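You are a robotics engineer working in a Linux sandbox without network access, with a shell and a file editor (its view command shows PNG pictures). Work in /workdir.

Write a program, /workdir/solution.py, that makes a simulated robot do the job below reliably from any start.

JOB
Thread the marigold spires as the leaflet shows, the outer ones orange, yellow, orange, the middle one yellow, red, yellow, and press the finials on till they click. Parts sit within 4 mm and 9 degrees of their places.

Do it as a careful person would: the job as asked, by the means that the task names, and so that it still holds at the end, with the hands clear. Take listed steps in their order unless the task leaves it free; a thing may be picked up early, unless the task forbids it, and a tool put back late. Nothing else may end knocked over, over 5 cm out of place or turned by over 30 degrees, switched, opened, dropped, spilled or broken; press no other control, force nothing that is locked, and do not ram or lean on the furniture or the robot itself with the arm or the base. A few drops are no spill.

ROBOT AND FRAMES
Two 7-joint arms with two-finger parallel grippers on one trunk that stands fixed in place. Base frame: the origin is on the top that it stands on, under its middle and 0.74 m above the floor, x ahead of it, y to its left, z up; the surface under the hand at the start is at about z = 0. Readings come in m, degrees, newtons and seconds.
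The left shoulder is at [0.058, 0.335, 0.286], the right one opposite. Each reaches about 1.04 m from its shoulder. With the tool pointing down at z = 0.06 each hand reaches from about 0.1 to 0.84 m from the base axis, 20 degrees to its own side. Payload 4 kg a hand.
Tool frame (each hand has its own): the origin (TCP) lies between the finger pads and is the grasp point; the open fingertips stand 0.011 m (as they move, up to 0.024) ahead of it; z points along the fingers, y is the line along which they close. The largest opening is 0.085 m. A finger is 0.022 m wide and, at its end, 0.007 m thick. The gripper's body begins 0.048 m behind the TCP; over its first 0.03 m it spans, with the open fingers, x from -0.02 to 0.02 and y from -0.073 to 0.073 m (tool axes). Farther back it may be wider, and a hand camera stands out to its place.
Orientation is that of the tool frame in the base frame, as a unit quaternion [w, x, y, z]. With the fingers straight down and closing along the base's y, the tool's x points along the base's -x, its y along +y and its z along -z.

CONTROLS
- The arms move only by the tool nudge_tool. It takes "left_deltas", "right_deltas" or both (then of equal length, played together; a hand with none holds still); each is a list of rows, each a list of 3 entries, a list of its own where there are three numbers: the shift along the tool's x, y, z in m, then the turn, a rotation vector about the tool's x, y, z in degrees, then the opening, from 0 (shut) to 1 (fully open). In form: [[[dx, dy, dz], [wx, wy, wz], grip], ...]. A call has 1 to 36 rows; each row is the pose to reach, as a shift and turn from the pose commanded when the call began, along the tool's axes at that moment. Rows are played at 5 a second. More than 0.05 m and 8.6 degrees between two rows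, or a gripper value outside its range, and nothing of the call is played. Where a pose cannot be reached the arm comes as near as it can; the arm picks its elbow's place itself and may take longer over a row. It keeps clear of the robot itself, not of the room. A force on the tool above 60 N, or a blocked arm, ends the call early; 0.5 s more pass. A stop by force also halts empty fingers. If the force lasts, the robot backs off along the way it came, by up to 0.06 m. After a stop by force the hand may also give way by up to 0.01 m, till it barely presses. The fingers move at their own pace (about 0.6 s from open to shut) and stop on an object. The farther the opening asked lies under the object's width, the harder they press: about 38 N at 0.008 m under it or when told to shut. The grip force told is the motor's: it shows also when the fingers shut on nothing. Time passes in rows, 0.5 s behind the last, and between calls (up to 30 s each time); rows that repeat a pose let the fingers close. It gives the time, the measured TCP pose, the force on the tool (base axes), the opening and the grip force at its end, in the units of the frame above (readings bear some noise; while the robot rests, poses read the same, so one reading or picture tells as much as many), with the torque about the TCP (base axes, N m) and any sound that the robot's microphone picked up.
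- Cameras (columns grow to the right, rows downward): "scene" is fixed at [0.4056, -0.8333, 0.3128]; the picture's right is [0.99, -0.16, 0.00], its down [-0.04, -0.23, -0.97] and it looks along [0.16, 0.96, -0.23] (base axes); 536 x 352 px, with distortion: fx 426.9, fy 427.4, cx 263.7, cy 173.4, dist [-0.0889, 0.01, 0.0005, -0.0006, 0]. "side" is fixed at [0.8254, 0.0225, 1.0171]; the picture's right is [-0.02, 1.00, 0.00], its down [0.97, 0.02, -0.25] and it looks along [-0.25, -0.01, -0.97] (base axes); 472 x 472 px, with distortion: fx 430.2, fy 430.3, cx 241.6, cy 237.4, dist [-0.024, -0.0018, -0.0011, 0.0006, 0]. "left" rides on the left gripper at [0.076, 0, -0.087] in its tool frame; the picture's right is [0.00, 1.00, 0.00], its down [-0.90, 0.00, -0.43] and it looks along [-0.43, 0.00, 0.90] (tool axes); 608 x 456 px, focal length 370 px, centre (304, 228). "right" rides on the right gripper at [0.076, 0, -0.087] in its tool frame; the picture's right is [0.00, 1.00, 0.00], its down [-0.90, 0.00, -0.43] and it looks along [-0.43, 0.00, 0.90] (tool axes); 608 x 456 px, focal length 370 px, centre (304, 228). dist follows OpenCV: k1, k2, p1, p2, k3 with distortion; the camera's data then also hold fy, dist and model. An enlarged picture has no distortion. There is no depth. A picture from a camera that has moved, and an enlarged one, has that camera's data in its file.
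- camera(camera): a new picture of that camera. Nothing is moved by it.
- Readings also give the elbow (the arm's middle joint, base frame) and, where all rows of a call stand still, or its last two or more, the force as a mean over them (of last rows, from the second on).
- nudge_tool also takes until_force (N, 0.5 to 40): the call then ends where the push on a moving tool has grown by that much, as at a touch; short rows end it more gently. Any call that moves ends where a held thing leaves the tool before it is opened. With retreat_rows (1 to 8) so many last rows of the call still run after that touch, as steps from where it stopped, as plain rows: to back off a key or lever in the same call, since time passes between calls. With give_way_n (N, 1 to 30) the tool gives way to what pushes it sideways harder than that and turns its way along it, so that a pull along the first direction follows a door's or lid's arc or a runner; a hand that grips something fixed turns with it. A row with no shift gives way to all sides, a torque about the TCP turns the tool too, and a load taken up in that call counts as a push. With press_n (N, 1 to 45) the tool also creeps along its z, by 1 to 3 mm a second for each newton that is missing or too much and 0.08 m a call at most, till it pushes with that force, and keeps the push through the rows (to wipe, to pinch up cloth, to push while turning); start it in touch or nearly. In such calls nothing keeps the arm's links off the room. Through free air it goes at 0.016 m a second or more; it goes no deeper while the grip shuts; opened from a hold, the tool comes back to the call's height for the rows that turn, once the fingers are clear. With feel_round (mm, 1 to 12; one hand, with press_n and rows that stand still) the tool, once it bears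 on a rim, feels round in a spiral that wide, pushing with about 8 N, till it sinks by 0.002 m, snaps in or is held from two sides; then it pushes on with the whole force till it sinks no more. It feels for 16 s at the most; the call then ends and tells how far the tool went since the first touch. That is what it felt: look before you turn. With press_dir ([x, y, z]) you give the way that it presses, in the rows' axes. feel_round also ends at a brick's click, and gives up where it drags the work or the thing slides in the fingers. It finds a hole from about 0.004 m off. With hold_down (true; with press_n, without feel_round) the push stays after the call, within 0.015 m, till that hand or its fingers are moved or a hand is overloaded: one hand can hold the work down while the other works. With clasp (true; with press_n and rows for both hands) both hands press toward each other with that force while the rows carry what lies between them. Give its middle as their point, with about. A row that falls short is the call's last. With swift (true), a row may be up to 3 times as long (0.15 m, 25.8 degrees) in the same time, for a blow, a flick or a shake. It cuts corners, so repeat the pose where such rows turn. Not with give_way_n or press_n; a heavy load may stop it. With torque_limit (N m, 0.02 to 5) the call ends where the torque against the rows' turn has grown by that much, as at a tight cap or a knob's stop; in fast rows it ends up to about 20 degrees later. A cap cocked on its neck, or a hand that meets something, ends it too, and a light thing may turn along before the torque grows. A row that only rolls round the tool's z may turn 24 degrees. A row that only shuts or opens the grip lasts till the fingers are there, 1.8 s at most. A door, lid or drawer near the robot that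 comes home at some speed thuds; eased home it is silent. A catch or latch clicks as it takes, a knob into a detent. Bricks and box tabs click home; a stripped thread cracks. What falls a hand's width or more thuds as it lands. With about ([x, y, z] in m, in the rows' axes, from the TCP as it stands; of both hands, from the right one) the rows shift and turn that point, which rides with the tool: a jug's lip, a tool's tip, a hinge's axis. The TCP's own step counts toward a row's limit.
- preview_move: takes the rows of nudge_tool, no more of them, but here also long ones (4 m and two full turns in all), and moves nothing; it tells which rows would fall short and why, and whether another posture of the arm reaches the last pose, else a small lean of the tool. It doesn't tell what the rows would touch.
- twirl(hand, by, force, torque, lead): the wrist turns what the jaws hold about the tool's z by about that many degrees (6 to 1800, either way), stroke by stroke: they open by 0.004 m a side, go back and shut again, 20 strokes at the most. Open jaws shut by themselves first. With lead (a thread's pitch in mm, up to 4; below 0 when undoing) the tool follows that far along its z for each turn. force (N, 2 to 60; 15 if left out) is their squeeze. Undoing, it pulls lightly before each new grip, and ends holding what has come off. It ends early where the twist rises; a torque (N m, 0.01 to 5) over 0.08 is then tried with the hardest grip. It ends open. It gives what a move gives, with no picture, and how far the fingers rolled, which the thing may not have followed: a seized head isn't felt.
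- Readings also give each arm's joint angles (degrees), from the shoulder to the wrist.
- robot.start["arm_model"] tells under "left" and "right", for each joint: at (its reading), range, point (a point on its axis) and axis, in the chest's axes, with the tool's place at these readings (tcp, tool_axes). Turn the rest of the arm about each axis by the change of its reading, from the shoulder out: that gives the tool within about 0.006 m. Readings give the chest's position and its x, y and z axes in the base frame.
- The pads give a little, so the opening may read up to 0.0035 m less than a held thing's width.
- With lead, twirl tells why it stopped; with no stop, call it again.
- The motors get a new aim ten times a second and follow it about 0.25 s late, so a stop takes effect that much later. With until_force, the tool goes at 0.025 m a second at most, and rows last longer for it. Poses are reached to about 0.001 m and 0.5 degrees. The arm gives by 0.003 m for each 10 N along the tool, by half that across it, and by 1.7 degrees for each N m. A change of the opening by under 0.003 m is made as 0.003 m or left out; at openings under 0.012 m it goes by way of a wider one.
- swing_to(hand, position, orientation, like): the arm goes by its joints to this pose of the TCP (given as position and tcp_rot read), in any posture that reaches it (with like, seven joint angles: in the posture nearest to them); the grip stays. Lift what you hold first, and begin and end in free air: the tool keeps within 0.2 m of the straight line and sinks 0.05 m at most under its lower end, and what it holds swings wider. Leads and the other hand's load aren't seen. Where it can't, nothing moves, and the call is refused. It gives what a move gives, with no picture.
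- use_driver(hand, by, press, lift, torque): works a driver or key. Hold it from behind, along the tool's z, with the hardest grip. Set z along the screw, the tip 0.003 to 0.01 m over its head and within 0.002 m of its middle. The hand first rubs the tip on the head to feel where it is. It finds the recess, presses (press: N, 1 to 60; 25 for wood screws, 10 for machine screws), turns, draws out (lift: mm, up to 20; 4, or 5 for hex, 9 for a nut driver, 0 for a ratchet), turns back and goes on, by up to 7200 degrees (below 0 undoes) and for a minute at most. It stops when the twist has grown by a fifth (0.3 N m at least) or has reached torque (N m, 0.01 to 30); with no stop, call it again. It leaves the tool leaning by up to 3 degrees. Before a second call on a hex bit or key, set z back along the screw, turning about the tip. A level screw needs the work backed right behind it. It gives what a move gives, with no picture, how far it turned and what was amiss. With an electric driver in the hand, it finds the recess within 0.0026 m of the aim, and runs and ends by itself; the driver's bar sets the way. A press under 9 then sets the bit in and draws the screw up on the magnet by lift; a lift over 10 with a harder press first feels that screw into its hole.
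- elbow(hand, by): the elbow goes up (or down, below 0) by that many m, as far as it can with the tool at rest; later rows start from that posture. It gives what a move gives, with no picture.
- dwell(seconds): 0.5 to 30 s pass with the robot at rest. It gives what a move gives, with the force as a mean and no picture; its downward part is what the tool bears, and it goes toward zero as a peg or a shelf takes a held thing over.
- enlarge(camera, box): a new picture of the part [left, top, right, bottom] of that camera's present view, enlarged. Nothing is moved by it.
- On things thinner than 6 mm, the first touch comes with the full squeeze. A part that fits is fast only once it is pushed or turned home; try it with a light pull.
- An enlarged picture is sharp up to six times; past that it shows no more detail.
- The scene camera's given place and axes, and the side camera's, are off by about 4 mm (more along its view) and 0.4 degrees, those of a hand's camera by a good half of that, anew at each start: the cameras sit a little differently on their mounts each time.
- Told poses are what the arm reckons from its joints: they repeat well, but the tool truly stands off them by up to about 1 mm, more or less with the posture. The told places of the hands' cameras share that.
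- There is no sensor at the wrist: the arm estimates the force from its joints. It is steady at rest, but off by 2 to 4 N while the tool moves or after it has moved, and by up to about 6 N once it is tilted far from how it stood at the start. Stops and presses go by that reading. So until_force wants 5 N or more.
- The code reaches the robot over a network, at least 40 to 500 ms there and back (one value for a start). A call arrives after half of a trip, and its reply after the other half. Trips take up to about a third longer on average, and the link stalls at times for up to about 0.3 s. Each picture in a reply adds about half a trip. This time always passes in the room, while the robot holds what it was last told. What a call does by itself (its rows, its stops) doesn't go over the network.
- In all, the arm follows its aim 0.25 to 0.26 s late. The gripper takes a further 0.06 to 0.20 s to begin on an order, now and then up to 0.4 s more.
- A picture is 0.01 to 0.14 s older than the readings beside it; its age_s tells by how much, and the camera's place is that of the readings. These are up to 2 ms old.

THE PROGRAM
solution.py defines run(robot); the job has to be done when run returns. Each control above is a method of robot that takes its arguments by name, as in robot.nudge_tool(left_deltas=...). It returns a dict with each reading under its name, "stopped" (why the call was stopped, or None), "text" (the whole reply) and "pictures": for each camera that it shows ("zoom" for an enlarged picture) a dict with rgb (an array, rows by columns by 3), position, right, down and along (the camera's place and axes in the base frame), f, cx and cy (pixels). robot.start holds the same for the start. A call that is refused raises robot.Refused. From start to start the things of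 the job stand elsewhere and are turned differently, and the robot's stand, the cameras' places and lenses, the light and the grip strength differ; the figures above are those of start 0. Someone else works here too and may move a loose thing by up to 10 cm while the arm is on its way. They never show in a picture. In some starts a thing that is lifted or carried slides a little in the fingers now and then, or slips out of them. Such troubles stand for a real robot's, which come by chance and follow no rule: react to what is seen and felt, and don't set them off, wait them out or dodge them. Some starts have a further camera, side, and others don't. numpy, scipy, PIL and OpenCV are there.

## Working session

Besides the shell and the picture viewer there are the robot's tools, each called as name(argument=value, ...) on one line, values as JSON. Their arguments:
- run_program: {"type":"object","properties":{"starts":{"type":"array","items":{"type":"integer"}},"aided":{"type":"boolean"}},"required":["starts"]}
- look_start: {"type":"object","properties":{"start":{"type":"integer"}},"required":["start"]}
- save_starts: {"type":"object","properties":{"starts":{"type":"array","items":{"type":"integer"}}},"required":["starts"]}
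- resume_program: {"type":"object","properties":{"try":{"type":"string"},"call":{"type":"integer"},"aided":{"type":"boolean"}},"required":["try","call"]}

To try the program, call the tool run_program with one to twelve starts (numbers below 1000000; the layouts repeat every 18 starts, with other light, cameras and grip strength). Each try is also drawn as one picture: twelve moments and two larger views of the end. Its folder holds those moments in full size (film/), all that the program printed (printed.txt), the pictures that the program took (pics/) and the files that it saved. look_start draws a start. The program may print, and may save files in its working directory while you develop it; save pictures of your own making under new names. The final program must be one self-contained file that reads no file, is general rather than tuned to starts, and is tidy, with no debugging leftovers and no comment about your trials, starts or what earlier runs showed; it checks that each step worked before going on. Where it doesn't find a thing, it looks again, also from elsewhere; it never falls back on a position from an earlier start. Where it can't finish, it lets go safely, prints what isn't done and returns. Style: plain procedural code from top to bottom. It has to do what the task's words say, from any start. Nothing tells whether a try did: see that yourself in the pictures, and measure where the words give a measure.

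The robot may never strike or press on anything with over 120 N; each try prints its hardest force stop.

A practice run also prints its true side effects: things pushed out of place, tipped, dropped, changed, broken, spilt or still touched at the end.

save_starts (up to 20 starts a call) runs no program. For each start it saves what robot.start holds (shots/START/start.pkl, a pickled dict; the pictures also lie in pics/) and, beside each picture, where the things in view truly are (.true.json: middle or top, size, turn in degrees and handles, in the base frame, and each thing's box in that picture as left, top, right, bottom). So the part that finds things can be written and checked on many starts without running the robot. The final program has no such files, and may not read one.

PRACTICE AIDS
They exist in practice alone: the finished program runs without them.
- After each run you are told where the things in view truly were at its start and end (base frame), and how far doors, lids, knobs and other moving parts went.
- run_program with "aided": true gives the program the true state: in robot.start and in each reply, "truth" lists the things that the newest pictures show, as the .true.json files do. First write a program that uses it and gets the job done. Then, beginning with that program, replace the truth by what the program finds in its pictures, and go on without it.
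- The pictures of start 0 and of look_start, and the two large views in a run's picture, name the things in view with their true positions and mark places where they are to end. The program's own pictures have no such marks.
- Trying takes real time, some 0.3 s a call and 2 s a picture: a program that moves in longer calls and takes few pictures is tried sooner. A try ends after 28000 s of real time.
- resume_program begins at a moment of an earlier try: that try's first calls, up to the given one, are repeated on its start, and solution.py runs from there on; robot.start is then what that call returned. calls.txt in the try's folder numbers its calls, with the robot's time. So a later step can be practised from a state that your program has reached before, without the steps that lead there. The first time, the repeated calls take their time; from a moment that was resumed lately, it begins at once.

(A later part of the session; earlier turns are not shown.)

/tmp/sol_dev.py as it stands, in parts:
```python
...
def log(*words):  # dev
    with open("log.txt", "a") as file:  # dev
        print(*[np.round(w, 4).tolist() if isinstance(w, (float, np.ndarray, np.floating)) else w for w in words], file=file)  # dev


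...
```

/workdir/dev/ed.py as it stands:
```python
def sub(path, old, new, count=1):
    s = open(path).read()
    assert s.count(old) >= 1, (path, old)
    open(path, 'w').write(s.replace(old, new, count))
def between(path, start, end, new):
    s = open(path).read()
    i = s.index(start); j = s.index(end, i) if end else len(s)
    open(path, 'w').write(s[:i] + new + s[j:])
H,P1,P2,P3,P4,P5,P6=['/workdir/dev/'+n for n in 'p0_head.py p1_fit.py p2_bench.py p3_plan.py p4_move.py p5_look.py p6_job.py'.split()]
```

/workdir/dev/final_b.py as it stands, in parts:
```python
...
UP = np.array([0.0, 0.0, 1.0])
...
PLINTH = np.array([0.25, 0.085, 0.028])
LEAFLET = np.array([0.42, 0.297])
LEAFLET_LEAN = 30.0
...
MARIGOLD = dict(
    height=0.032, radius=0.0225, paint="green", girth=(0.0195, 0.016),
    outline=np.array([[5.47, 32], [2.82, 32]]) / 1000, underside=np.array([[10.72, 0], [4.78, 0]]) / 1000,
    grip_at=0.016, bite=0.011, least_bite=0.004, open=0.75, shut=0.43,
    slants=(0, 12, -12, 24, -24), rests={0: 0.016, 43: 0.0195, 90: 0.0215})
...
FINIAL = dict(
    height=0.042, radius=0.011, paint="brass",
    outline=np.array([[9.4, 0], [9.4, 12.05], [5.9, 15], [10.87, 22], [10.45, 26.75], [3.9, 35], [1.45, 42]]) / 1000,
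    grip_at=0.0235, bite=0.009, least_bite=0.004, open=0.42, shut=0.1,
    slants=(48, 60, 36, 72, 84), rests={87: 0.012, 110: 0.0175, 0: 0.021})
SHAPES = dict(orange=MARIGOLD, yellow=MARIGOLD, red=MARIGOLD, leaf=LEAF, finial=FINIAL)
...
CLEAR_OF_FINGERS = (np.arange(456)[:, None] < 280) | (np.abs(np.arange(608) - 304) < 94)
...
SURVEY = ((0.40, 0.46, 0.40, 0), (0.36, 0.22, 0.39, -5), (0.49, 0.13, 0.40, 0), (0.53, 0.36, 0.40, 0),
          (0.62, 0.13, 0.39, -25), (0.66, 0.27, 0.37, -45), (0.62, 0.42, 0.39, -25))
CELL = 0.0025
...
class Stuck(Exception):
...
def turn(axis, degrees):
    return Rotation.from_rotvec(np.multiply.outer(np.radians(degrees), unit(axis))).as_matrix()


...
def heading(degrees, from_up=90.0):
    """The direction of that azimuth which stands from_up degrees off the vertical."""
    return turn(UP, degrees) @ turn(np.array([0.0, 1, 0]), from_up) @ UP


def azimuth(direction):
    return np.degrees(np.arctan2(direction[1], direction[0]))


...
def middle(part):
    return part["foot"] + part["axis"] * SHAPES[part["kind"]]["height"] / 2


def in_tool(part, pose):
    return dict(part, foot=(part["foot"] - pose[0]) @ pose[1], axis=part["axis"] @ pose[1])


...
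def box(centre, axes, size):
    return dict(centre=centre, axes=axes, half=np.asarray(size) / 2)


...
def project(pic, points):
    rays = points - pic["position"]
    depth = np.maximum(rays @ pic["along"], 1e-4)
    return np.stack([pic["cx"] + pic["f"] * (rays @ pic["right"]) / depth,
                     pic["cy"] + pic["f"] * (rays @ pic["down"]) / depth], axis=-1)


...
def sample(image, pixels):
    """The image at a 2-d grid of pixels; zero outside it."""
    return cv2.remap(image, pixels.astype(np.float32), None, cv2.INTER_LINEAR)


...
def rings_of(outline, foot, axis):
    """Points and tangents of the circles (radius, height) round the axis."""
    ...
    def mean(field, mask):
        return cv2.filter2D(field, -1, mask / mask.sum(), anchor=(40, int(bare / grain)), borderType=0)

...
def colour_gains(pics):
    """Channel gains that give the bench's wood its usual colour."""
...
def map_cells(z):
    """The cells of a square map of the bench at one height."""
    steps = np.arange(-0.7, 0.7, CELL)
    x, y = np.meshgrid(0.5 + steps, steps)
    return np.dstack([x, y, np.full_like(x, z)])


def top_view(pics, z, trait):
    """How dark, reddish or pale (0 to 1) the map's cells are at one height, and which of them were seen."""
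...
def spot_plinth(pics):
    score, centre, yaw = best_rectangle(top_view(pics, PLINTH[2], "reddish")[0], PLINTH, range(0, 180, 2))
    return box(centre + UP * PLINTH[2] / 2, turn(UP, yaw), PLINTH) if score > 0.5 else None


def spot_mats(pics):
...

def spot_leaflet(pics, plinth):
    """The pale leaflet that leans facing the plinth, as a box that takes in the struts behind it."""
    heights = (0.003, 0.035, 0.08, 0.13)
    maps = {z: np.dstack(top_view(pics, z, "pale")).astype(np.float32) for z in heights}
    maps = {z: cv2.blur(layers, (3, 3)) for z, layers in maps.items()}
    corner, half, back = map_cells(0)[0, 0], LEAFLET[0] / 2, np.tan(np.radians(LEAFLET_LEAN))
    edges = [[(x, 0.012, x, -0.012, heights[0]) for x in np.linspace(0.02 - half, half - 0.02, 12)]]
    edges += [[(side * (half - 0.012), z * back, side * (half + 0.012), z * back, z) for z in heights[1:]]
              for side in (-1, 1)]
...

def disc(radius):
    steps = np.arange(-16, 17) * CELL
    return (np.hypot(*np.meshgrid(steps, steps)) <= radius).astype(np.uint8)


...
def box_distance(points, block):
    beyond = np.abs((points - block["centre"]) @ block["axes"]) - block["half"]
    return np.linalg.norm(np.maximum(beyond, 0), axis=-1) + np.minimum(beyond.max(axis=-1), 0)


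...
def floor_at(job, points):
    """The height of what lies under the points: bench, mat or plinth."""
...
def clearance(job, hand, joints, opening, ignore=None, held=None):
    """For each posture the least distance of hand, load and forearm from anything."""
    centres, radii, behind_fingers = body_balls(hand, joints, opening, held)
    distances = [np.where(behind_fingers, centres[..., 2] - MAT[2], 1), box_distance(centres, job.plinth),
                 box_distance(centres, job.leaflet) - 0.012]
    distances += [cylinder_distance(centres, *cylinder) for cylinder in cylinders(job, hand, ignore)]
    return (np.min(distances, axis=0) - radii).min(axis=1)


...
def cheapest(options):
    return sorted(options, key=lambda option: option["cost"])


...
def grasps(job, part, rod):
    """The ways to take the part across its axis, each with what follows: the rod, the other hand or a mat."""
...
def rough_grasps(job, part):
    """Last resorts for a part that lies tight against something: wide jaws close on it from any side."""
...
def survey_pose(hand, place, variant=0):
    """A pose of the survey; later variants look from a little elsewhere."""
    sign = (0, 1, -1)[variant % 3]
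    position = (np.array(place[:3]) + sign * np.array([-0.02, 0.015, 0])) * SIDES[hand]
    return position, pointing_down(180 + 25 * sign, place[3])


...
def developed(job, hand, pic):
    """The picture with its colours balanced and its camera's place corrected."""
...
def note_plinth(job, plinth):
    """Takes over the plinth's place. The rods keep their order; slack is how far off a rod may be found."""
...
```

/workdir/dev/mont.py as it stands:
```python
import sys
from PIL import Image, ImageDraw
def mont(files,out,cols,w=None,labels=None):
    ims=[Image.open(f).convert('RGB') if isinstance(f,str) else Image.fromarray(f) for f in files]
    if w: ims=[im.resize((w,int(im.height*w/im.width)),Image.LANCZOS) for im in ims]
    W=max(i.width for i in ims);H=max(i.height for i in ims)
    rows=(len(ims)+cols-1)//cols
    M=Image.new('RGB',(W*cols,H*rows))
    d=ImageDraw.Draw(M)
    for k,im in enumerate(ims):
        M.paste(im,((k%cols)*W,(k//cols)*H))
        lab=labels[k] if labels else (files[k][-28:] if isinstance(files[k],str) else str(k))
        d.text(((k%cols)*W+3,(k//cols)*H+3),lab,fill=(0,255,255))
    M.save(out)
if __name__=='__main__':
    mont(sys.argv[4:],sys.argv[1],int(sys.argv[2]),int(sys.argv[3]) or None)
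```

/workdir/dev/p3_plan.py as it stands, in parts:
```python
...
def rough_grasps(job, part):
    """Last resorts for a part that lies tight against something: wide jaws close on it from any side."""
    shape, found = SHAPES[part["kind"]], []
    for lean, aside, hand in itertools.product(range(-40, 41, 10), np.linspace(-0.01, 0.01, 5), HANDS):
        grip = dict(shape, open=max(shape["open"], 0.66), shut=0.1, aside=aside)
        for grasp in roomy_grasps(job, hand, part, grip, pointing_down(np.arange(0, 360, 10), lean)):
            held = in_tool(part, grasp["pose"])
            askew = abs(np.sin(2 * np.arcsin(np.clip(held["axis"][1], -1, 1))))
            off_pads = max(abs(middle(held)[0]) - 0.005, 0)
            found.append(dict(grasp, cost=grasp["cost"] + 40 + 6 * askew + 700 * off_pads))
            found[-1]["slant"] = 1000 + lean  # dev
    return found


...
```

```bash
cd /workdir; cat dev/x_tight.py; cat dev/t35.py | head -50; cat > dev/lf.py <<'E'
import sys,glob,json,numpy as np,cv2,importlib.util
from PIL import Image
from types import SimpleNamespace
def load(path='/workdir/dev/cur.py'):
    import subprocess
    src=''.join(open(f).read() for f in sorted(glob.glob('/workdir/dev/p[0-9]_*.py')))
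    S=type(sys)('S'); exec(compile(src,'S','exec'),S.__dict__); S.log=lambda *a:None; return S
def rawpic(f):
    d=json.load(open(f[:-4]+'.json')); d['rgb']=np.array(Image.open(f).convert('RGB')); return d
def surveys(run):
    F=sorted(glob.glob(f'/workdir/runs/{run}/pics/*_left.png')+glob.glob(f'/workdir/runs/{run}/pics/*_right.png'),key=lambda f:int(f.split('/')[-1].split('_')[0]))
    F=[f for f in F if not f.split('/')[-1].startswith('000')]
    return [F[i:i+14] for i in range(0,len(F)-13,14)]
def pics_of(S,files,job=None):
    shots={h:[rawpic(f) for f in files if f.endswith(h+'.png')] for h in S.HANDS}
    job=job or SimpleNamespace(camera_error={},gains={h:S.colour_gains(shots[h]) for h in S.HANDS})
    return job,[S.developed(job,h,p) for h in S.HANDS for p in shots[h]]
E
python3 - <<'E'
import sys; sys.path.insert(0,'/workdir/dev')
from lf import *
from mont import mont
S=load()
for run in ('038_start76','038_start85'):
    SV=surveys(run)
    for k in (0,3,4,5):
        job,pics=pics_of(S,SV[k]); pl=S.spot_plinth(pics); lf=S.spot_leaflet(pics,pl)
        foot=lf['centre']-lf['axes']@(lf['half']*[0,1,1]); print(run,k,foot.round(4),round(S.azimuth(lf['axes'][:,0]),1))
    ims=[]
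    for p in pics[:7]+pics[7:10]:
        im=p['rgb'].copy()
        c=[lf['centre']+lf['axes']@(lf['half']*[x,-1,z]) for x,z in((-1,-1),(1,-1),(1,1),(-1,1))]
        cv2.polylines(im,[S.project(p,np.array(c)).clip(-3000,3000).astype(np.int32)],True,(255,0,255),1); ims.append(im)
    mont([ims[i] for i in (0,1,2,7,8,6)],f'/tmp/lf{run[-2:]}.png',3,500)
E
```

```text
def test(job):
    global put_on
    rng = np.random.default_rng(int(job.parts[0]["foot"][0] * 1e4) + 1)

    def put_on(job, rod):
        log("=== GOT IT")
        return lay_down(job, rod)

    for trial in range(4):
        for rod in job.rods:
            rod["parts"] = []
        parts = sorted([p for p in job.parts if p["kind"] == "finial"], key=lambda p: -p["score"])
        part = parts[0]
        grasp = inspect(job, part) and approach(job, part, job.rods[1])
        if not (grasp and pick_up(job, part, grasp["pose"])):
            survey(job)
            continue
        A, c = job.plinth["axes"], job.plinth["centre"] * [1, 1, 0]
        done = False
        for _ in range(40):
            gap, way = rng.uniform(0.012, 0.028), rng.choice([-1, 1])
            if rng.random() < 0.5:
                n = A[:, 0] * rng.choice([-1, 1]); spot = c + n * (0.125 + gap) + A[:, 1] * rng.uniform(-0.02, 0.02)
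            else:
                n = A[:, 1] * rng.choice([-1, 1]); spot = c + n * (0.0425 + gap) + A[:, 0] * rng.uniform(-0.1, 0.1)
            axis = heading(azimuth(n) + 90 * way + rng.uniform(-8, 8), 87)
            level = turn(UP, -azimuth(pointing_down(0) @ job.held["axis"])) @ pointing_down(0)
            for rise in (0.013, 0.02, 0.03):
                foot = spot + (rise + floor_at(job, spot[None])[0]) * UP - 0.021 * axis
                pose = holding_at(job.held, turn(UP, azimuth(axis)) @ level, foot, axis)
                poses = [shifted(pose, 0.04 * UP), pose, backed_off(pose)]
                if np.isfinite(awkwardness(job, job.hand, poses, 0.31).max()) and travel_to_any(job, job.hand, [poses]):
                    done = True
                    break
            if done:
                break
        if not done or not still_holding(job):
            lay_down(job, job.rods[1]); survey(job)
            continue
        sink_to(job, pose)
        job.held = None
        set_fingers(job, job.hand, 0.32)
        go(job, job.hand, backed_off(pose_of(job, job.hand)))
        rest(job, job.hand)
        for rod, count in zip(job.rods, (5, 5, 4)):
            rod["parts"] = ["leaf", "orange", "yellow", "orange", "finial"][:count]
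        keep = [p["foot"] for p in job.parts if p["kind"] == "finial"]
        job.troubles = [(foot, None) for foot in keep] * 5
        log("=== TRIAL", trial, "gap %.0f" % (gap * 1000), "local", (spot - c) @ A, "spot", spot, "rise", rise)
        survey(job)
        try:
            thread(job, "finial", job.rods[2])
        except Stuck:
            log("=== STUCK")
            return False
    return False
from t7 import *
for keep in (True,False):
  for pl in ([.5208,.132],[.518,.132],[.5215,.1305]):
    job=mk(4);job.hand='left';note_plinth(job,box(np.array([*pl,.014]),turn(UP,23),PLINTH))
    if job.rods[0]['tip'][0]>job.rods[2]['tip'][0]: job.rods.reverse()
    for r,ps in zip(job.rods,(5,5,4)): r['parts']=['leaf','orange','yellow','orange','finial'][:ps]
    part=dict(kind='finial',foot=np.array([0.6443, 0.1764, 0.0116]),axis=unit(np.array([-0.2791, 0.9594, 0.0414])),measured=True);job.parts=[part]+job.parts*keep
    G=cheapest(grasps(job,part,job.rods[2])+rough_grasps(job,part));print(keep,pl,len(G))
    for g in G[:3]:
        h=in_tool(part,g['pose']);print('  ',round(g['cost'],1),g['hand'],g['slant'],'bite',round(g['bite']*1000,1),'mid',middle(h)*1000,'axis',h['axis'],'z',g['pose'][1][:,2])
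038_start76 0 [0.4596 0.2605 0.    ] 54.0
038_start76 3 [0.4611 0.264  0.    ] 54.0
038_start76 4 [0.4633 0.263  0.    ] 54.0
038_start76 5 [0.4621 0.2617 0.    ] 54.0
038_start85 0 [0.3429 0.1306 0.    ] 40.0
038_start85 3 [0.3443 0.1385 0.    ] 42.0
038_start85 4 [0.3466 0.1352 0.    ] 40.0
038_start85 5 [0.3465 0.1413 0.    ] 42.0
```

View /tmp/lf76.png

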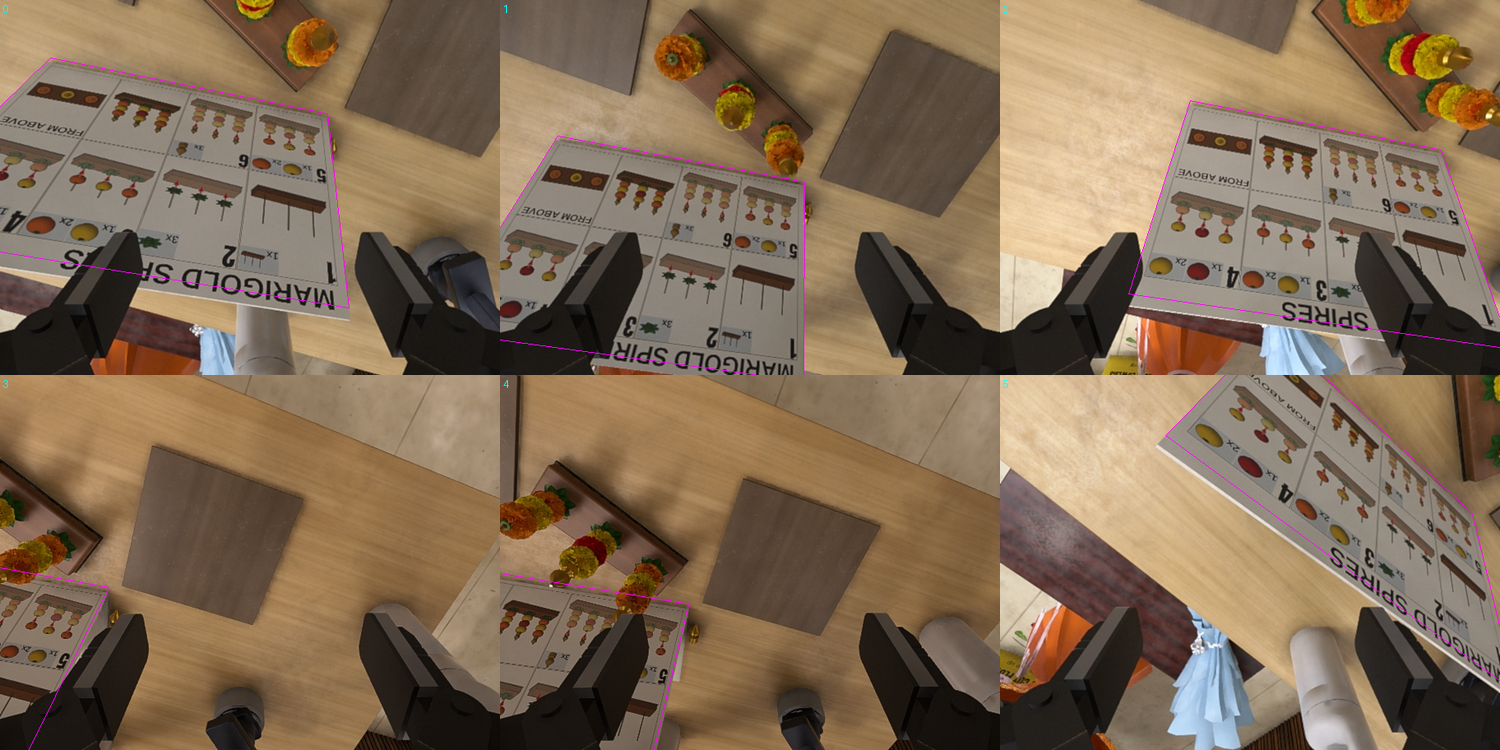

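```bash
cd /workdir; python3 - <<'E'
import sys; sys.path.insert(0,'/workdir/dev')
from lf import *
from mont import mont
ims=[]
for f,b in (('runs/038_start76/pics/000_scene.png',(140,110,340,260)),('runs/038_start85/pics/000_scene.png',(100,90,300,240)),('runs/038_start77/pics/000_scene.png',(100,90,300,240))):
    ims.append(np.array(Image.open(f).convert('RGB').crop(b).resize((500,375),Image.LANCZOS)))
SV=surveys('038_start76')
for f in [SV[5][3],SV[4][3],SV[4][1]]:
    ims.append(np.array(Image.open(f).convert('RGB').crop((40,200,380,455)).resize((500,375),Image.LANCZOS)))
mont(ims,'/tmp/a.png',3)
E
```

```text
(no output)
```

View /tmp/a.png

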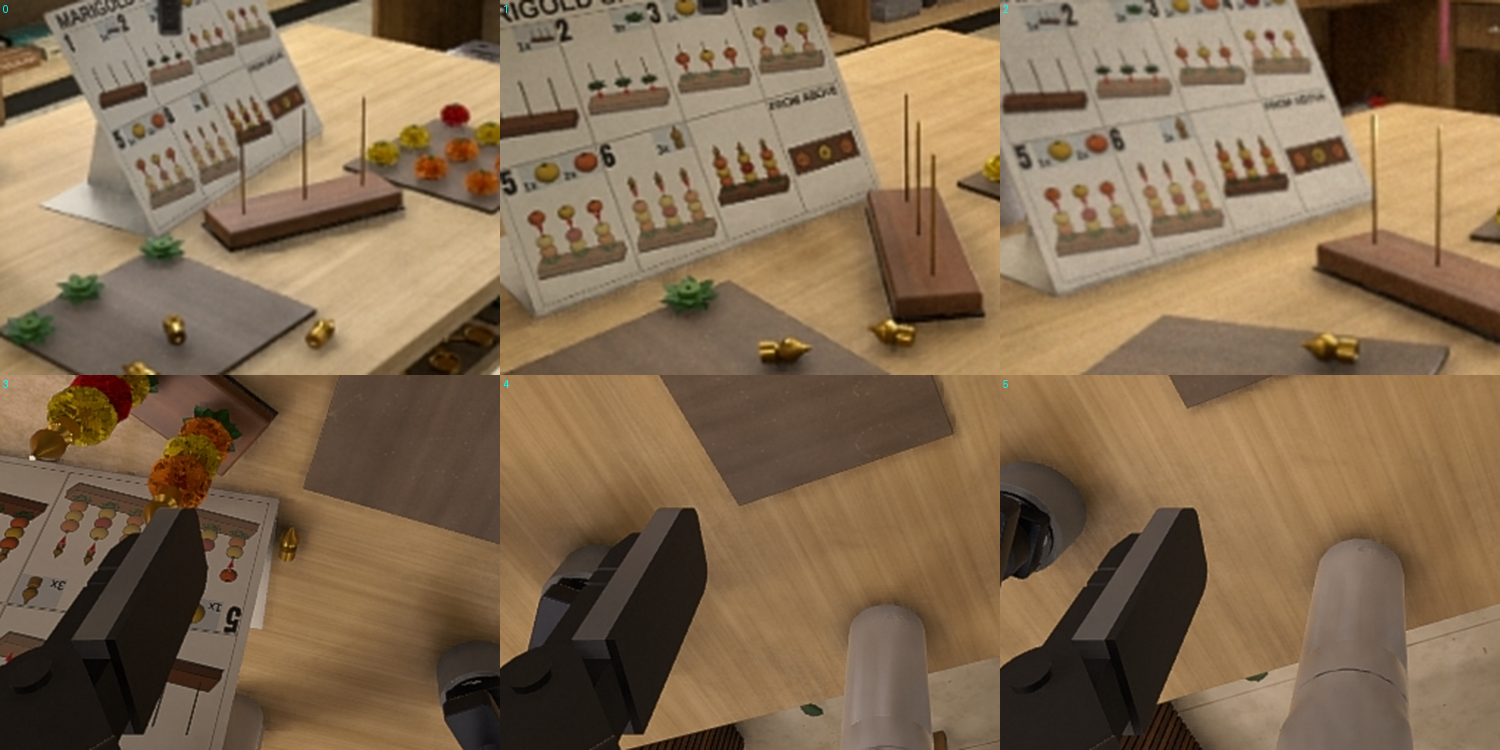

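```bash
cd /workdir; cat > dev/lf2.py <<'E'
import sys; sys.path.insert(0,'/workdir/dev')
from lf import *
from scipy.optimize import minimize
from multiprocessing import Pool
S=load()
def one(run):
    SV=surveys(run); job,pics=pics_of(S,SV[0]); pl=S.spot_plinth(pics); lf=S.spot_leaflet(pics,pl)
    foot=lf['centre']-lf['axes']@(lf['half']*[0,1,1]); yaw=S.azimuth(lf['axes'][:,0])
    F=[]
    for p in pics:
        r,g,b=cv2.split(cv2.GaussianBlur(p['image'],(0,0),1)+1); F.append(np.clip((b/r-0.53)/0.17,0,1).astype(np.float32))
    C=S.CLEAR_OF_FINGERS.astype(np.float32)
    def score(v,gap):
        f=foot+[v[0]/1e3,v[1]/1e3,0];A=S.turn(S.UP,yaw+v[2]/4)@S.turn(np.array([-1.,0,0]),30+v[3]/4);w=.21+v[4]/2e3;h=.297+v[5]/1e3
        t=np.linspace(0,1,30)[1:-1]
        E=[(np.c_[(2*t-1)*w,0*t,0*t],[0,0,1]),(np.c_[(2*t-1)*w,0*t,0*t+h],[0,0,-1]),(np.c_[0*t-w,0*t,t*h],[1,0,0]),(np.c_[0*t+w,0*t,t*h],[-1,0,0])]
        tot=0
        for P,n in E:
            a=f+(P+gap*np.array(n))@A.T;b=f+(P-gap*np.array(n))@A.T;s=0;c=0
            for p,fl in zip(pics,F):
                pa,pb=S.project(p,a)[None],S.project(p,b)[None];ok=S.sample(C,pa)*S.sample(C,pb)
                s+=(ok*(S.sample(fl,pa)-S.sample(fl,pb))).sum();c+=ok.sum()
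            tot+=s/(c+5)
        return -tot
    v=np.zeros(6)
    for gaps in ((.003,.006,.012),(.0015,.003,.005)):
        v=minimize(lambda v:sum(score(v,g) for g in gaps),v,method='Nelder-Mead',options=dict(initial_simplex=np.vstack([v,v+4*np.eye(6)]),xatol=.2,fatol=.002,maxfev=300)).x
    return run,foot[:2]+v[:2]/1e3,yaw+v[2]/4,'shift',v[:2].round(1),round(v[2]/4,1),'lean %.1f w %.1f h %.1f'%(30+v[3]/4,420+v[4],297+v[5]),round(score(v,.003),2)
if __name__=='__main__':
    with Pool(4) as P:
        for r in P.map(one,[f'038_start{s}' for s in range(75,87)]): print(*r)
E
nproc; time python3 dev/lf2.py
```

```text
2
038_start75 [0.39842088 0.23744156] 41.166845306701624 shift [-7.9 -0. ] -0.8 lean 29.5 w 423.0 h 307.5 -2.24
038_start76 [0.45831822 0.26627399] 54.23003497284885 shift [-1.3  5.7] 0.2 lean 29.7 w 422.2 h 305.7 -2.64
038_start77 [0.33077263 0.19456585] 40.761770840366765 shift [-11.8  -2.9] -1.2 lean 29.9 w 426.8 h 306.6 -2.17
038_start78 [0.38085908 0.16329752] 61.54484993601526 shift [-3.6  2.8] -0.5 lean 30.0 w 424.2 h 304.6 -2.38
038_start79 [0.28542954 0.13989177] 33.06202026148764 shift [-7.1  1.9] -0.9 lean 29.8 w 424.1 h 306.8 -1.54
038_start80 [ 0.27864538 -0.02976208] 84.79890548786592 shift [ 1.6 -1.7] 0.8 lean 31.3 w 416.2 h 299.2 -1.75
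038_start81 [0.40462208 0.23227116] 40.715662273866116 shift [-7.7  1.5] 0.7 lean 31.5 w 424.1 h 302.5 -2.24
038_start82 [0.45287103 0.22511486] 58.042016050640896 shift [-3.3  3.7] 0.0 lean 30.3 w 423.4 h 304.0 -2.82
038_start83 [0.453912   0.26401814] 59.87351423251742 shift [0.8 5.5] -0.1 lean 29.9 w 424.0 h 306.5 -2.54
038_start84 [0.48063842 0.20475217] 49.13668605264397 shift [-2.6  2.1] -0.9 lean 29.3 w 423.5 h 310.2 -2.17
038_start85 [0.33717325 0.13415565] 39.3859608341619 shift [-5.7  3.6] -0.6 lean 29.8 w 420.8 h 305.1 -2.01
038_start86 [ 0.61440259 -0.02616242] -177.56367972203967 shift [ 0.  -8.7] 0.4 lean 29.6 w 425.4 h 308.6 -1.85
real	0m28.627s
user	0m53.426s
sys	0m2.378s
```

```bash
cd /workdir; mkdir -p dev/old8; cp dev/p[0-9]_*.py dev/old8/; python3 - <<'E'
import sys; sys.path.insert(0,'dev')
from ed import *
sub(H,'LEAFLET = np.array([0.42, 0.297])','LEAFLET = np.array([0.424, 0.305])')
between(P2,'def spot_leaflet(','def disc(','''def best_leaflet(maps, origin, offsets, yaws, gap):
    """The leaflet whose edges stand out most, judged that far to either side: its contrast, foot and yaw."""
    corner, half, back = map_cells(0)[0, 0], LEAFLET[0] / 2, np.tan(np.radians(LEAFLET_LEAN))
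    floor, *heights = maps
    edges = [[(x, gap, x, -gap, floor) for x in np.linspace(0.02 - half, half - 0.02, 12)]]
    edges += [[(side * (half - gap), z * back, side * (half + gap), z * back, z) for z in heights] for side in (-1, 1)]
    found = []
    for yaw in yaws:
        axes = turn(UP, yaw)
        feet = origin + np.dstack(np.meshgrid(*offsets, 0)) @ axes.T
        contrasts = []
        for edge in edges:
            total = seen = 0
            for x_in, y_in, x_out, y_out, z in edge:
                inner, outer = (sample(maps[z], (feet + axes @ [x, y, 0] - corner)[..., :2] / CELL)
                                for x, y in ((x_in, y_in), (x_out, y_out)))
                both = inner[..., 1] * outer[..., 1] > 0.99
                total, seen = total + both * (inner[..., 0] - outer[..., 0]), seen + both
            contrasts.append((total + 0.2 * (len(edge) - seen)) / len(edge))
        score = np.min(contrasts, axis=0) + contrasts[0] + np.mean(contrasts[1:], axis=0)
        best = np.unravel_index(score.argmax(), score.shape)
        found.append((score[best], feet[best], yaw))
    return max(found, key=lambda leaflet: leaflet[0])


def spot_leaflet(pics, plinth):
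    """The pale leaflet that leans facing the plinth, as a box that takes in the stand behind it."""
    maps = {z: cv2.blur(np.dstack(top_view(pics, z, "pale")).astype(np.float32), (3, 3))
            for z in (0.001, 0.035, 0.08, 0.13)}
    wide, narrow = (np.arange(-0.3, 0.3, 0.005), np.arange(0.08, 0.45, 0.005)), [np.linspace(-0.015, 0.015, 31)] * 2
    score, foot, yaw = best_leaflet(maps, plinth["centre"] * [1, 1, 0], wide, range(0, 360, 2), 0.012)
    log('leaflet %.2f'%score,foot,yaw)  # dev
    if score < 1.3:
        return None
    score, foot, yaw = best_leaflet(maps, foot, narrow, yaw + np.linspace(-3, 3, 25), 0.003)
    log('leaflet fine %.2f'%score,foot,yaw)  # dev
    axes = turn(UP, yaw) @ turn(np.array([-1.0, 0, 0]), LEAFLET_LEAN)
    size = np.array([LEAFLET[0], 0.2, LEAFLET[1]])
    return box(foot + axes @ (size * [0, 0.5, 0.5]), axes, size)


''')
E
cat > dev/lf3.py <<'E'
import sys; sys.path.insert(0,'/workdir/dev')
from lf import *
from multiprocessing import Pool
S=load()
REF={75:(.3984,.2374,41.17),76:(.4583,.2663,54.23),77:(.3308,.1946,40.76),78:(.3809,.1633,61.54),79:(.2854,.1399,33.06),80:(.2786,-.0298,84.8),81:(.4046,.2323,40.7),82:(.4529,.2251,58.04),83:(.4539,.264,59.87),84:(.4806,.2048,49.14),85:(.3372,.1342,39.39),86:(.6144,-.0262,182.44)}
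def one(s):
    SV=surveys(f'038_start{s}');out=[]
    for sv in SV[:5]:
        L=[];S.log=lambda *a:L.append(a)
        job,pics=pics_of(S,sv); pl=S.spot_plinth(pics); lf=S.spot_leaflet(pics,pl)
        _,foot,yaw=L[-1]; d=(foot-[*REF[s][:2],0])@S.turn(S.UP,yaw)*1000
        out.append('%s/%s d=(%.1f %.1f) dyaw %.2f'%(L[-2][0][-4:],L[-1][0][-4:],d[0],d[1],yaw-REF[s][2]))
    return s,' | '.join(out)
if __name__=='__main__':
    with Pool(2) as P:
        for r in P.map(one,range(75,87)): print(*r)
E
time python3 dev/lf3.py
```

```text
75 2.36/1.43 d=(2.0 -1.2) dyaw 0.08
76 2.55/1.59 d=(0.1 -0.4) dyaw 0.02 | 2.51/1.45 d=(1.3 1.0) dyaw 0.02 | 2.47/1.59 d=(-0.4 -0.8) dyaw -0.23 | 2.46/1.53 d=(0.8 0.4) dyaw -0.23 | 2.50/1.43 d=(1.3 1.0) dyaw 0.02
77 2.42/1.32 d=(1.7 -0.6) dyaw 0.49 | 2.38/1.23 d=(0.8 -2.5) dyaw 0.24 | 2.46/1.19 d=(7.1 1.8) dyaw 0.74
78 2.18/1.43 d=(1.2 -0.4) dyaw 0.21 | 2.17/1.34 d=(-0.5 0.1) dyaw -0.04
79 2.01/1.16 d=(0.9 -0.5) dyaw -0.06 | 1.70/1.01 d=(0.2 -1.0) dyaw -0.06
80 2.43/1.03 d=(1.5 -0.3) dyaw -0.30 | 2.02/1.00 d=(4.0 -0.7) dyaw -0.55
81 2.25/1.35 d=(4.9 -0.2) dyaw -0.20 | 2.23/1.29 d=(4.9 -0.2) dyaw -0.20
82 2.40/1.51 d=(0.5 0.3) dyaw -0.04
83 2.67/1.62 d=(1.8 -1.1) dyaw 0.63 | 2.57/1.59 d=(3.4 -1.0) dyaw 0.38 | 2.71/1.51 d=(-0.2 1.9) dyaw 0.63
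84 2.36/1.33 d=(1.1 -0.4) dyaw 0.36 | 2.44/1.47 d=(1.2 1.3) dyaw 0.36 | 2.59/1.35 d=(1.9 -0.3) dyaw 0.11
85 2.07/1.24 d=(-1.3 0.4) dyaw -0.14 | 1.86/0.92 d=(-2.4 0.9) dyaw -0.14 | 2.33/1.41 d=(1.0 0.6) dyaw -0.14 | 2.04/1.22 d=(-1.8 0.9) dyaw -0.14 | 1.82/0.92 d=(-3.2 0.8) dyaw -0.14
86 2.28/1.32 d=(-1.3 -3.7) dyaw -0.44
real	0m40.293s
user	1m16.382s
sys	0m2.495s
```

```bash
cd /workdir; python3 - <<'E'
import sys; sys.path.insert(0,'dev')
from ed import *
sub(P3,'box_distance(centres, job.leaflet) - 0.012]','box_distance(centres, job.leaflet) - np.where(behind_fingers, 0.01, 0.002)]')
E
cat > dev/lf4.py <<'E'
import sys,pickle; sys.path.insert(0,'/workdir/dev')
from lf import *
from multiprocessing import Pool
S=load()
def one(s):
    run=f'038_start{s}' if s>=75 else f'036_start{s}'
    job,pics=pics_of(S,surveys(run)[0]); job.plinth=None; job.rods=[dict(tip=None,parts=[],clicked=False,failed=[]) for _ in range(3)]
    S.note_plinth(job,S.spot_plinth(pics)); job.leaflet=S.spot_leaflet(pics,job.plinth); job.mats=S.spot_mats(pics); job.parts=[]
    job.reading={}
    for h in S.HANDS:
        p,R=S.survey_pose(h,S.SURVEY[0]); x,y,z,w=S.Rotation.from_matrix(R).as_quat(); job.reading[h+'_position']=p; job.reading[h+'_tcp_rot']=[w,x,y,z]
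    job.hand='left'; job.held=None; job.grip=dict(left=1.,right=1.)
    return s%18,job
if __name__=='__main__':
    with Pool(2) as P: pickle.dump(dict(P.map(one,range(69,87))),open('/workdir/dev/jobs2.pkl','wb'))
E
python3 dev/lf4.py
cat > dev/lf5.py <<'E'
import sys,pickle,copy,collections; sys.path.insert(0,'/workdir/dev')
from lf import *
from multiprocessing import Pool
S=load(); J=pickle.load(open('/workdir/dev/jobs2.pkl','rb'))
def surface(kind):
    if kind=='finial': o=S.FINIAL['outline']
    elif kind=='leaf': o=np.array([[.011,0],[.0275,.006],[.011,.016]])
    else: o=np.array([[.011,0],[.019,.005],[.0225,.016],[.019,.027],[.005,.032]])
    return o
def case(a):
    kind,where,n=a; rng=np.random.default_rng(n); job=copy.deepcopy(J[n%18])
    for r,c in zip(job.rods,(5,5,4) if kind=='finial' else (3,3,2) if kind!='leaf' else (1,1,0)): r['parts']=['leaf','orange','yellow','orange','finial'][:c]
    L=job.leaflet; foot=L['centre']-L['axes']@(L['half']*[0,1,1]); A=S.turn(S.UP,S.azimuth(L['axes'][:,0]))
    for _ in range(200):
        if where=='front': p=foot+A@[rng.uniform(-.2,.2),0,0]; nrm=-A[:,1]
        elif where=='side': sg=rng.choice([-1,1]); p=foot+A@[sg*.212,rng.uniform(0,.12),0]; nrm=sg*A[:,0]
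        else:
            B=job.plinth['axes']; sg=rng.choice([-1,1])
            if rng.random()<.3: nrm=sg*B[:,0]; p=job.plinth['centre']*[1,1,0]+.125*nrm+B[:,1]*rng.uniform(-.04,.04)
            else: nrm=sg*B[:,1]; p=job.plinth['centre']*[1,1,0]+.0425*nrm+B[:,0]*rng.uniform(-.125,.125)
        rel=rng.choice([rng.uniform(0,360),90+rng.uniform(-15,15),-90+rng.uniform(-15,15)])
        if kind=='finial': axis=S.heading(S.azimuth(nrm)+rel,87); zc=.011
        elif kind=='leaf': axis=S.UP*rng.choice([1,1,-1]); zc=.008
        else: t=rng.choice([0,90,43]); axis=S.heading(rng.uniform(0,360),t); zc=S.MARIGOLD['rests'][t]
        h=S.SHAPES[kind]['height']; gap=rng.uniform(0,.006)
        for d in np.arange(0,.05,.001):
            mid=p+d*nrm+zc*S.UP; pts=S.rings_of(surface(kind),mid-h/2*axis,axis)[0]
            if S.box_distance(pts,job.plinth if where=='plinth' else L).min()>gap: break
        if S.box_distance(pts,job.plinth).min()>0 and S.box_distance(pts,L).min()>0 and S.floor_at(job,mid[None]*[1,1,0]+.01*nrm)[0]<.001: break
    part=dict(kind=kind,foot=mid-h/2*axis,axis=axis,measured=True); job.parts=[part]
    G=S.cheapest(S.grasps(job,part,job.rods[2])+S.rough_grasps(job,part))
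    info=''
    if G:
        g=G[0]; hh=S.in_tool(part,g['pose']); info='%s cost %.0f slant %d bite %.1f mid %s axis %s'%(g['hand'],g['cost'],g['slant'],g['bite']*1e3,(S.middle(hh)*1e3).round(0),hh['axis'].round(1))
    return a,len(G),'at %s rel %.0f gap %.0f '%(mid[:2].round(2),rel,gap*1e3)+info
if __name__=='__main__':
    N=int(sys.argv[3]); cases=[(k,w,n) for k in sys.argv[1].split(',') for w in sys.argv[2].split(',') for n in range(N)]
    with Pool(2) as P: R=P.map(case,cases)
    C=collections.Counter((a[0],a[1]) for a,n,i in R if n); print(dict(C),'of',N)
    for a,n,i in R:
        if len(sys.argv)>4 and (sys.argv[4]=='all' or not n): print(a,n,i)
E
time python3 dev/lf5.py finial front,side,plinth 18 all
```

```text
{('finial', 'front'): 16, ('finial', 'side'): 14, ('finial', 'plinth'): 17} of 18
('finial', 'front', 0) 35 at [0.35 0.19] rel 97 gap 5 left cost 44 slant 1000 bite 9.0 mid [-5.  2. 15.] axis [ 0.  -1.  -0.1]
('finial', 'front', 1) 317 at [ 0.3  -0.03] rel 342 gap 3 left cost 9 slant 60 bite 7.0 mid [-1.  0. 18.] axis [-0.9 -0.  -0.5]
('finial', 'front', 2) 96 at [0.21 0.05] rel 99 gap 4 left cost 45 slant 1000 bite 9.0 mid [-5.  2. 15.] axis [-0.1 -1.  -0.1]
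('finial', 'front', 3) 76 at [0.28 0.12] rel 85 gap 3 left cost 44 slant 1000 bite 9.0 mid [-5.  2. 15.] axis [ 0.1 -1.  -0.1]
('finial', 'front', 4) 37 at [0.57 0.4 ] rel 104 gap 2 left cost 45 slant 1000 bite 9.0 mid [-5.  2. 15.] axis [-0.1 -1.  -0.1]
('finial', 'front', 5) 58 at [0.43 0.27] rel -96 gap 2 left cost 44 slant 1000 bite 9.0 mid [-5. -2. 15.] axis [-0.1  1.  -0.1]
('finial', 'front', 6) 19 at [0.4  0.17] rel 86 gap 4 left cost 43 slant 1000 bite 9.0 mid [-5.  2. 15.] axis [ 0.  -1.  -0.1]
('finial', 'front', 7) 2 at [0.34 0.15] rel 323 gap 5 left cost 23 slant -84 bite 6.5 mid [-2. -0. 17.] axis [ 1.   0.  -0.1]
('finial', 'front', 8) 76 at [ 0.28 -0.1 ] rel 85 gap 2 left cost 44 slant 1000 bite 9.0 mid [-5.  2. 15.] axis [ 0.  -1.  -0.1]
('finial', 'front', 9) 70 at [0.53 0.32] rel 93 gap 5 left cost 43 slant 1000 bite 9.0 mid [-5.  2. 15.] axis [-0.1 -1.  -0.1]
('finial', 'front', 10) 29 at [0.56 0.38] rel -101 gap 1 left cost 46 slant 1000 bite 9.0 mid [-4. -2. 15.] axis [-0.2  1.  -0.1]
('finial', 'front', 11) 16 at [0.39 0.13] rel 93 gap 6 left cost 44 slant 1000 bite 9.0 mid [-5.  2. 15.] axis [-0.1 -1.  -0.1]
('finial', 'front', 12) 7 at [0.42 0.12] rel 81 gap 1 left cost 46 slant 1000 bite 9.0 mid [-5.  2. 15.] axis [ 0.2 -1.  -0.1]
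('finial', 'front', 13) 0 at [0.46 0.21] rel 308 gap 6 
('finial', 'front', 14) 84 at [ 0.48 -0.02] rel 96 gap 3 left cost 45 slant 1000 bite 9.0 mid [-5.  2. 15.] axis [-0.1 -1.  -0.1]
('finial', 'front', 15) 24 at [0.3  0.06] rel 85 gap 1 left cost 44 slant 1000 bite 9.0 mid [-5.  2. 15.] axis [ 0.1 -1.  -0.1]
('finial', 'front', 16) 0 at [0.34 0.2 ] rel 155 gap 0 
('finial', 'front', 17) 167 at [0.44 0.26] rel 58 gap 2 left cost 26 slant -72 bite 2.0 mid [-0.  0. 22.] axis [ 1.  -0.  -0.3]
('finial', 'side', 0) 32 at [0.42 0.36] rel 75 gap 5 left cost 45 slant 1020 bite 5.0 mid [-2.  2. 19.] axis [ 0.  -1.  -0.1]
('finial', 'side', 1) 0 at [ 0.18 -0.27] rel 103 gap 3 
('finial', 'side', 2) 54 at [0.44 0.29] rel 293 gap 4 left cost 46 slant 1020 bite 5.0 mid [-2. -2. 19.] axis [ 0.   1.  -0.1]
('finial', 'side', 3) 54 at [0.56 0.41] rel 288 gap 3 left cost 47 slant 1020 bite 5.0 mid [-3. -2. 19.] axis [ 0.1  1.  -0.1]
('finial', 'side', 4) 5 at [0.54 0.49] rel -87 gap 2 left cost 47 slant 1030 bite 1.0 mid [-6. -2. 23.] axis [-0.1  1.  -0. ]
('finial', 'side', 5) 5 at [0.44 0.42] rel -103 gap 2 left cost 48 slant 1030 bite 1.0 mid [-6. -2. 23.] axis [-0.1  1.  -0. ]
('finial', 'side', 6) 10 at [ 0.24 -0.02] rel 86 gap 4 left cost 46 slant 1030 bite 4.0 mid [-1.  2. 20.] axis [ 0.  -1.  -0.1]
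('finial', 'side', 7) 10 at [0.42 0.36] rel 82 gap 5 left cost 46 slant 1030 bite 4.0 mid [-1.  2. 20.] axis [ 0.1 -1.  -0.1]
('finial', 'side', 8) 0 at [0.18 0.21] rel 115 gap 2 
('finial', 'side', 9) 12 at [0.21 0.11] rel -84 gap 5 left cost 47 slant 1020 bite 5.0 mid [-2. -2. 19.] axis [-0.1  1.  -0. ]
('finial', 'side', 10) 42 at [0.55 0.43] rel -90 gap 1 left cost 46 slant 1010 bite 7.0 mid [-4. -2. 17.] axis [ 0.1  1.  -0.1]
('finial', 'side', 11) 16 at [0.29 0.09] rel 217 gap 6 left cost 49 slant 1030 bite 1.0 mid [-4. -0. 22.] axis [-0.9  0.1  0.5]
('finial', 'side', 12) 12 at [0.54 0.45] rel 68 gap 1 left cost 48 slant 1030 bite 4.0 mid [-1.  2. 20.] axis [ 0.2 -1.  -0.2]
('finial', 'side', 13) 10 at [0.45 0.36] rel -103 gap 6 left cost 46 slant 1030 bite 4.0 mid [-1. -2. 20.] axis [-0.1  1.  -0. ]
('finial', 'side', 14) 0 at [ 0.84 -0.06] rel -86 gap 3 
('finial', 'side', 15) 0 at [0.22 0.22] rel -88 gap 1 
('finial', 'side', 16) 2 at [0.43 0.39] rel 85 gap 0 left cost 47 slant 1030 bite 1.0 mid [-6.  2. 23.] axis [-0. -1. -0.]
('finial', 'side', 17) 77 at [0.48 0.35] rel -99 gap 2 left cost 44 slant 1010 bite 7.0 mid [-4. -2. 17.] axis [ 0.1  1.  -0.1]
('finial', 'plinth', 0) 36 at [0.51 0.2 ] rel 99 gap 4 left cost 46 slant 1010 bite 7.0 mid [-3.  2. 17.] axis [-0.1 -1.  -0. ]
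('finial', 'plinth', 1) 21 at [ 0.47 -0.2 ] rel 84 gap 5 right cost 47 slant 1020 bite 5.0 mid [-2.  2. 19.] axis [ 0.1 -1.  -0.1]
('finial', 'plinth', 2) 2 at [0.3  0.08] rel 33 gap 1 left cost 52 slant 1000 bite 9.0 mid [11. -2. 15.] axis [-0.4  0.9 -0.1]
('finial', 'plinth', 3) 30 at [0.4  0.13] rel 210 gap 3 left cost 46 slant 1020 bite 3.5 mid [-5. -0. 19.] axis [-1.   0.1  0.3]
('finial', 'plinth', 4) 2 at [0.61 0.23] rel -94 gap 5 left cost 53 slant 1000 bite 1.5 mid [ 9.  2. 22.] axis [ 0.4 -0.9 -0.1]
('finial', 'plinth', 5) 13 at [ 0.45 -0.01] rel -93 gap 2 left cost 46 slant 1020 bite 5.0 mid [-2. -2. 19.] axis [-0.  1. -0.]
('finial', 'plinth', 6) 38 at [0.53 0.01] rel 105 gap 4 left cost 46 slant 1010 bite 7.0 mid [-3.  2. 17.] axis [-0.2 -1.  -0. ]
('finial', 'plinth', 7) 12 at [0.36 0.04] rel 84 gap 0 left cost 47 slant 1020 bite 3.0 mid [-2.  2. 21.] axis [ 0.1 -1.  -0.1]
('finial', 'plinth', 8) 56 at [ 0.44 -0.03] rel 284 gap 3 left cost 46 slant 1010 bite 7.0 mid [-4. -2. 17.] axis [ 0.1  1.  -0.1]
('finial', 'plinth', 9) 40 at [ 0.46 -0.07] rel -78 gap 5 left cost 46 slant 1030 bite 4.0 mid [-1. -2. 20.] axis [ 0.1  1.  -0.1]
('finial', 'plinth', 10) 10 at [0.65 0.12] rel -101 gap 4 left cost 46 slant 1020 bite 5.0 mid [-2. -2. 19.] axis [-0.2  1.   0. ]
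('finial', 'plinth', 11) 44 at [0.6  0.04] rel 10 gap 0 left cost 9 slant 60 bite 4.0 mid [-1. -0. 21.] axis [-0.9  0.  -0.5]
('finial', 'plinth', 12) 84 at [ 0.53 -0.12] rel 65 gap 4 left cost 47 slant 960 bite 3.0 mid [ 0. -2. 21.] axis [-0.1  1.  -0.1]
('finial', 'plinth', 13) 10 at [0.47 0.17] rel -77 gap 4 left cost 47 slant 1020 bite 1.5 mid [-2. -2. 22.] axis [-0.  1. -0.]
('finial', 'plinth', 14) 21 at [0.58 0.22] rel -89 gap 5 left cost 44 slant 1010 bite 7.0 mid [-4. -2. 17.] axis [ 0.1  1.  -0.1]
('finial', 'plinth', 15) 32 at [ 0.5  -0.06] rel -101 gap 4 left cost 46 slant 1010 bite 7.0 mid [-3. -2. 17.] axis [-0.2  1.  -0. ]
('finial', 'plinth', 16) 39 at [ 0.48 -0.06] rel 94 gap 5 left cost 45 slant 1020 bite 5.0 mid [-2.  2. 19.] axis [ 0.1 -1.  -0.1]
('finial', 'plinth', 17) 0 at [0.38 0.15] rel -93 gap 3 
real	0m15.980s
user	0m28.833s
sys	0m1.655s
```

```bash
cd /workdir; time python3 dev/lf5.py finial,orange,leaf front,side,plinth 54 none | cut -c1-200; sed -i 's/range(-40, 41, 10), np.linspace(-0.01, 0.01, 5)/range(-50, 51, 10), np.linspace(-0.012, 0.012, 7)/; s/pointing_down(np.arange(0, 360, 10), lean)/pointing_down(np.arange(0, 360, 6), lean)/' dev/p3_plan.py;  time python3 dev/lf5.py finial,orange,leaf front,side,plinth 54
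```

```text
{('finial', 'front'): 48, ('finial', 'side'): 40, ('finial', 'plinth'): 46, ('orange', 'front'): 53, ('orange', 'side'): 43, ('orange', 'plinth'): 54, ('leaf', 'front'): 54, ('leaf', 'side'): 46, ('le
('finial', 'front', 13) 0 at [0.46 0.21] rel 308 gap 6 
('finial', 'front', 16) 0 at [0.34 0.2 ] rel 155 gap 0 
('finial', 'front', 31) 0 at [0.47 0.23] rel 95 gap 0 
('finial', 'front', 38) 0 at [0.28 0.11] rel 90 gap 0 
('finial', 'front', 39) 0 at [0.41 0.23] rel -96 gap 5 
('finial', 'front', 43) 0 at [0.34 0.16] rel 76 gap 1 
('finial', 'side', 1) 0 at [ 0.18 -0.27] rel 103 gap 3 
('finial', 'side', 8) 0 at [0.18 0.21] rel 115 gap 2 
('finial', 'side', 14) 0 at [ 0.84 -0.06] rel -86 gap 3 
('finial', 'side', 15) 0 at [0.22 0.22] rel -88 gap 1 
('finial', 'side', 19) 0 at [0.16 0.19] rel 77 gap 4 
('finial', 'side', 21) 0 at [0.18 0.14] rel -86 gap 6 
('finial', 'side', 23) 0 at [0.11 0.1 ] rel -85 gap 5 
('finial', 'side', 33) 0 at [0.25 0.22] rel 83 gap 2 
('finial', 'side', 34) 0 at [0.08 0.1 ] rel 87 gap 5 
('finial', 'side', 35) 0 at [0.12 0.07] rel 103 gap 0 
('finial', 'side', 37) 0 at [ 0.21 -0.27] rel -95 gap 3 
('finial', 'side', 38) 0 at [ 0.09 -0.  ] rel 94 gap 0 
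('finial', 'side', 49) 0 at [0.12 0.05] rel 94 gap 0 
('finial', 'side', 51) 0 at [ 0.21 -0.24] rel -81 gap 1 
('finial', 'plinth', 17) 0 at [0.38 0.15] rel -93 gap 3 
('finial', 'plinth', 25) 0 at [0.35 0.15] rel 132 gap 6 
('finial', 'plinth', 26) 0 at [0.55 0.15] rel 99 gap 4 
('finial', 'plinth', 31) 0 at [0.51 0.24] rel -104 gap 0 
('finial', 'plinth', 43) 0 at [0.37 0.15] rel 93 gap 5 
('finial', 'plinth', 46) 0 at [0.67 0.08] rel -102 gap 4 
('finial', 'plinth', 47) 0 at [0.59 0.  ] rel -95 gap 1 
('finial', 'plinth', 48) 0 at [ 0.62 -0.  ] rel 95 gap 4 
('orange', 'front', 7) 0 at [0.34 0.15] rel 323 gap 0 
('orange', 'side', 8) 0 at [0.18 0.22] rel 115 gap 2 
('orange', 'side', 14) 0 at [ 0.86 -0.06] rel -86 gap 4 
('orange', 'side', 15) 0 at [0.22 0.23] rel -88 gap 2 
('orange', 'side', 19) 0 at [0.16 0.19] rel 77 gap 3 
('orange', 'side', 21) 0 at [0.18 0.14] rel -86 gap 1 
('orange', 'side', 23) 0 at [0.11 0.1 ] rel -85 gap 1 
('orange', 'side', 34) 0 at [0.07 0.1 ] rel 87 gap 5 
('orange', 'side', 35) 0 at [0.11 0.06] rel 103 gap 5 
('orange', 'side', 36) 0 at [ 0.12 -0.  ] rel 322 gap 5 
('orange', 'side', 38) 0 at [ 0.08 -0.01] rel 94 gap 3 
('orange', 'side', 49) 0 at [0.11 0.04] rel 94 gap 6 
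('leaf', 'side', 14) 0 at [ 0.86 -0.06] rel -86 gap 5 
('leaf', 'side', 19) 0 at [0.16 0.2 ] rel 77 gap 5 
('leaf', 'side', 23) 0 at [0.1  0.09] rel -85 gap 1 
('leaf', 'side', 34) 0 at [0.06 0.09] rel 87 gap 5 
('leaf', 'side', 35) 0 at [0.11 0.06] rel 103 gap 3 
('leaf', 'side', 36) 0 at [ 0.12 -0.01] rel 322 gap 3 
('leaf', 'side', 38) 0 at [ 0.07 -0.02] rel 94 gap 5 
('leaf', 'side', 49) 0 at [0.1  0.03] rel 94 gap 5 
Still running in the background as job /tmp/bash_jobs.1000/77ba95507362 (pid 12211).
real	2m45.282s
user	5m5.560s
sys	0m17.168s
```

```bash
tail -n 1 /tmp/bash_jobs.1000/77ba95507362/stdout; cat /tmp/bash_jobs.1000/77ba95507362/stderr
```

```text
{('finial', 'front'): 48, ('finial', 'side'): 40, ('finial', 'plinth'): 50, ('orange', 'front'): 54, ('orange', 'side'): 44, ('orange', 'plinth'): 54, ('leaf', 'front'): 54, ('leaf', 'side'): 46, ('leaf', 'plinth'): 54} of 54

real	2m45.282s
user	5m5.560s
sys	0m17.168s

real	7m18.808s
user	12m7.812s
sys	1m31.534s
```

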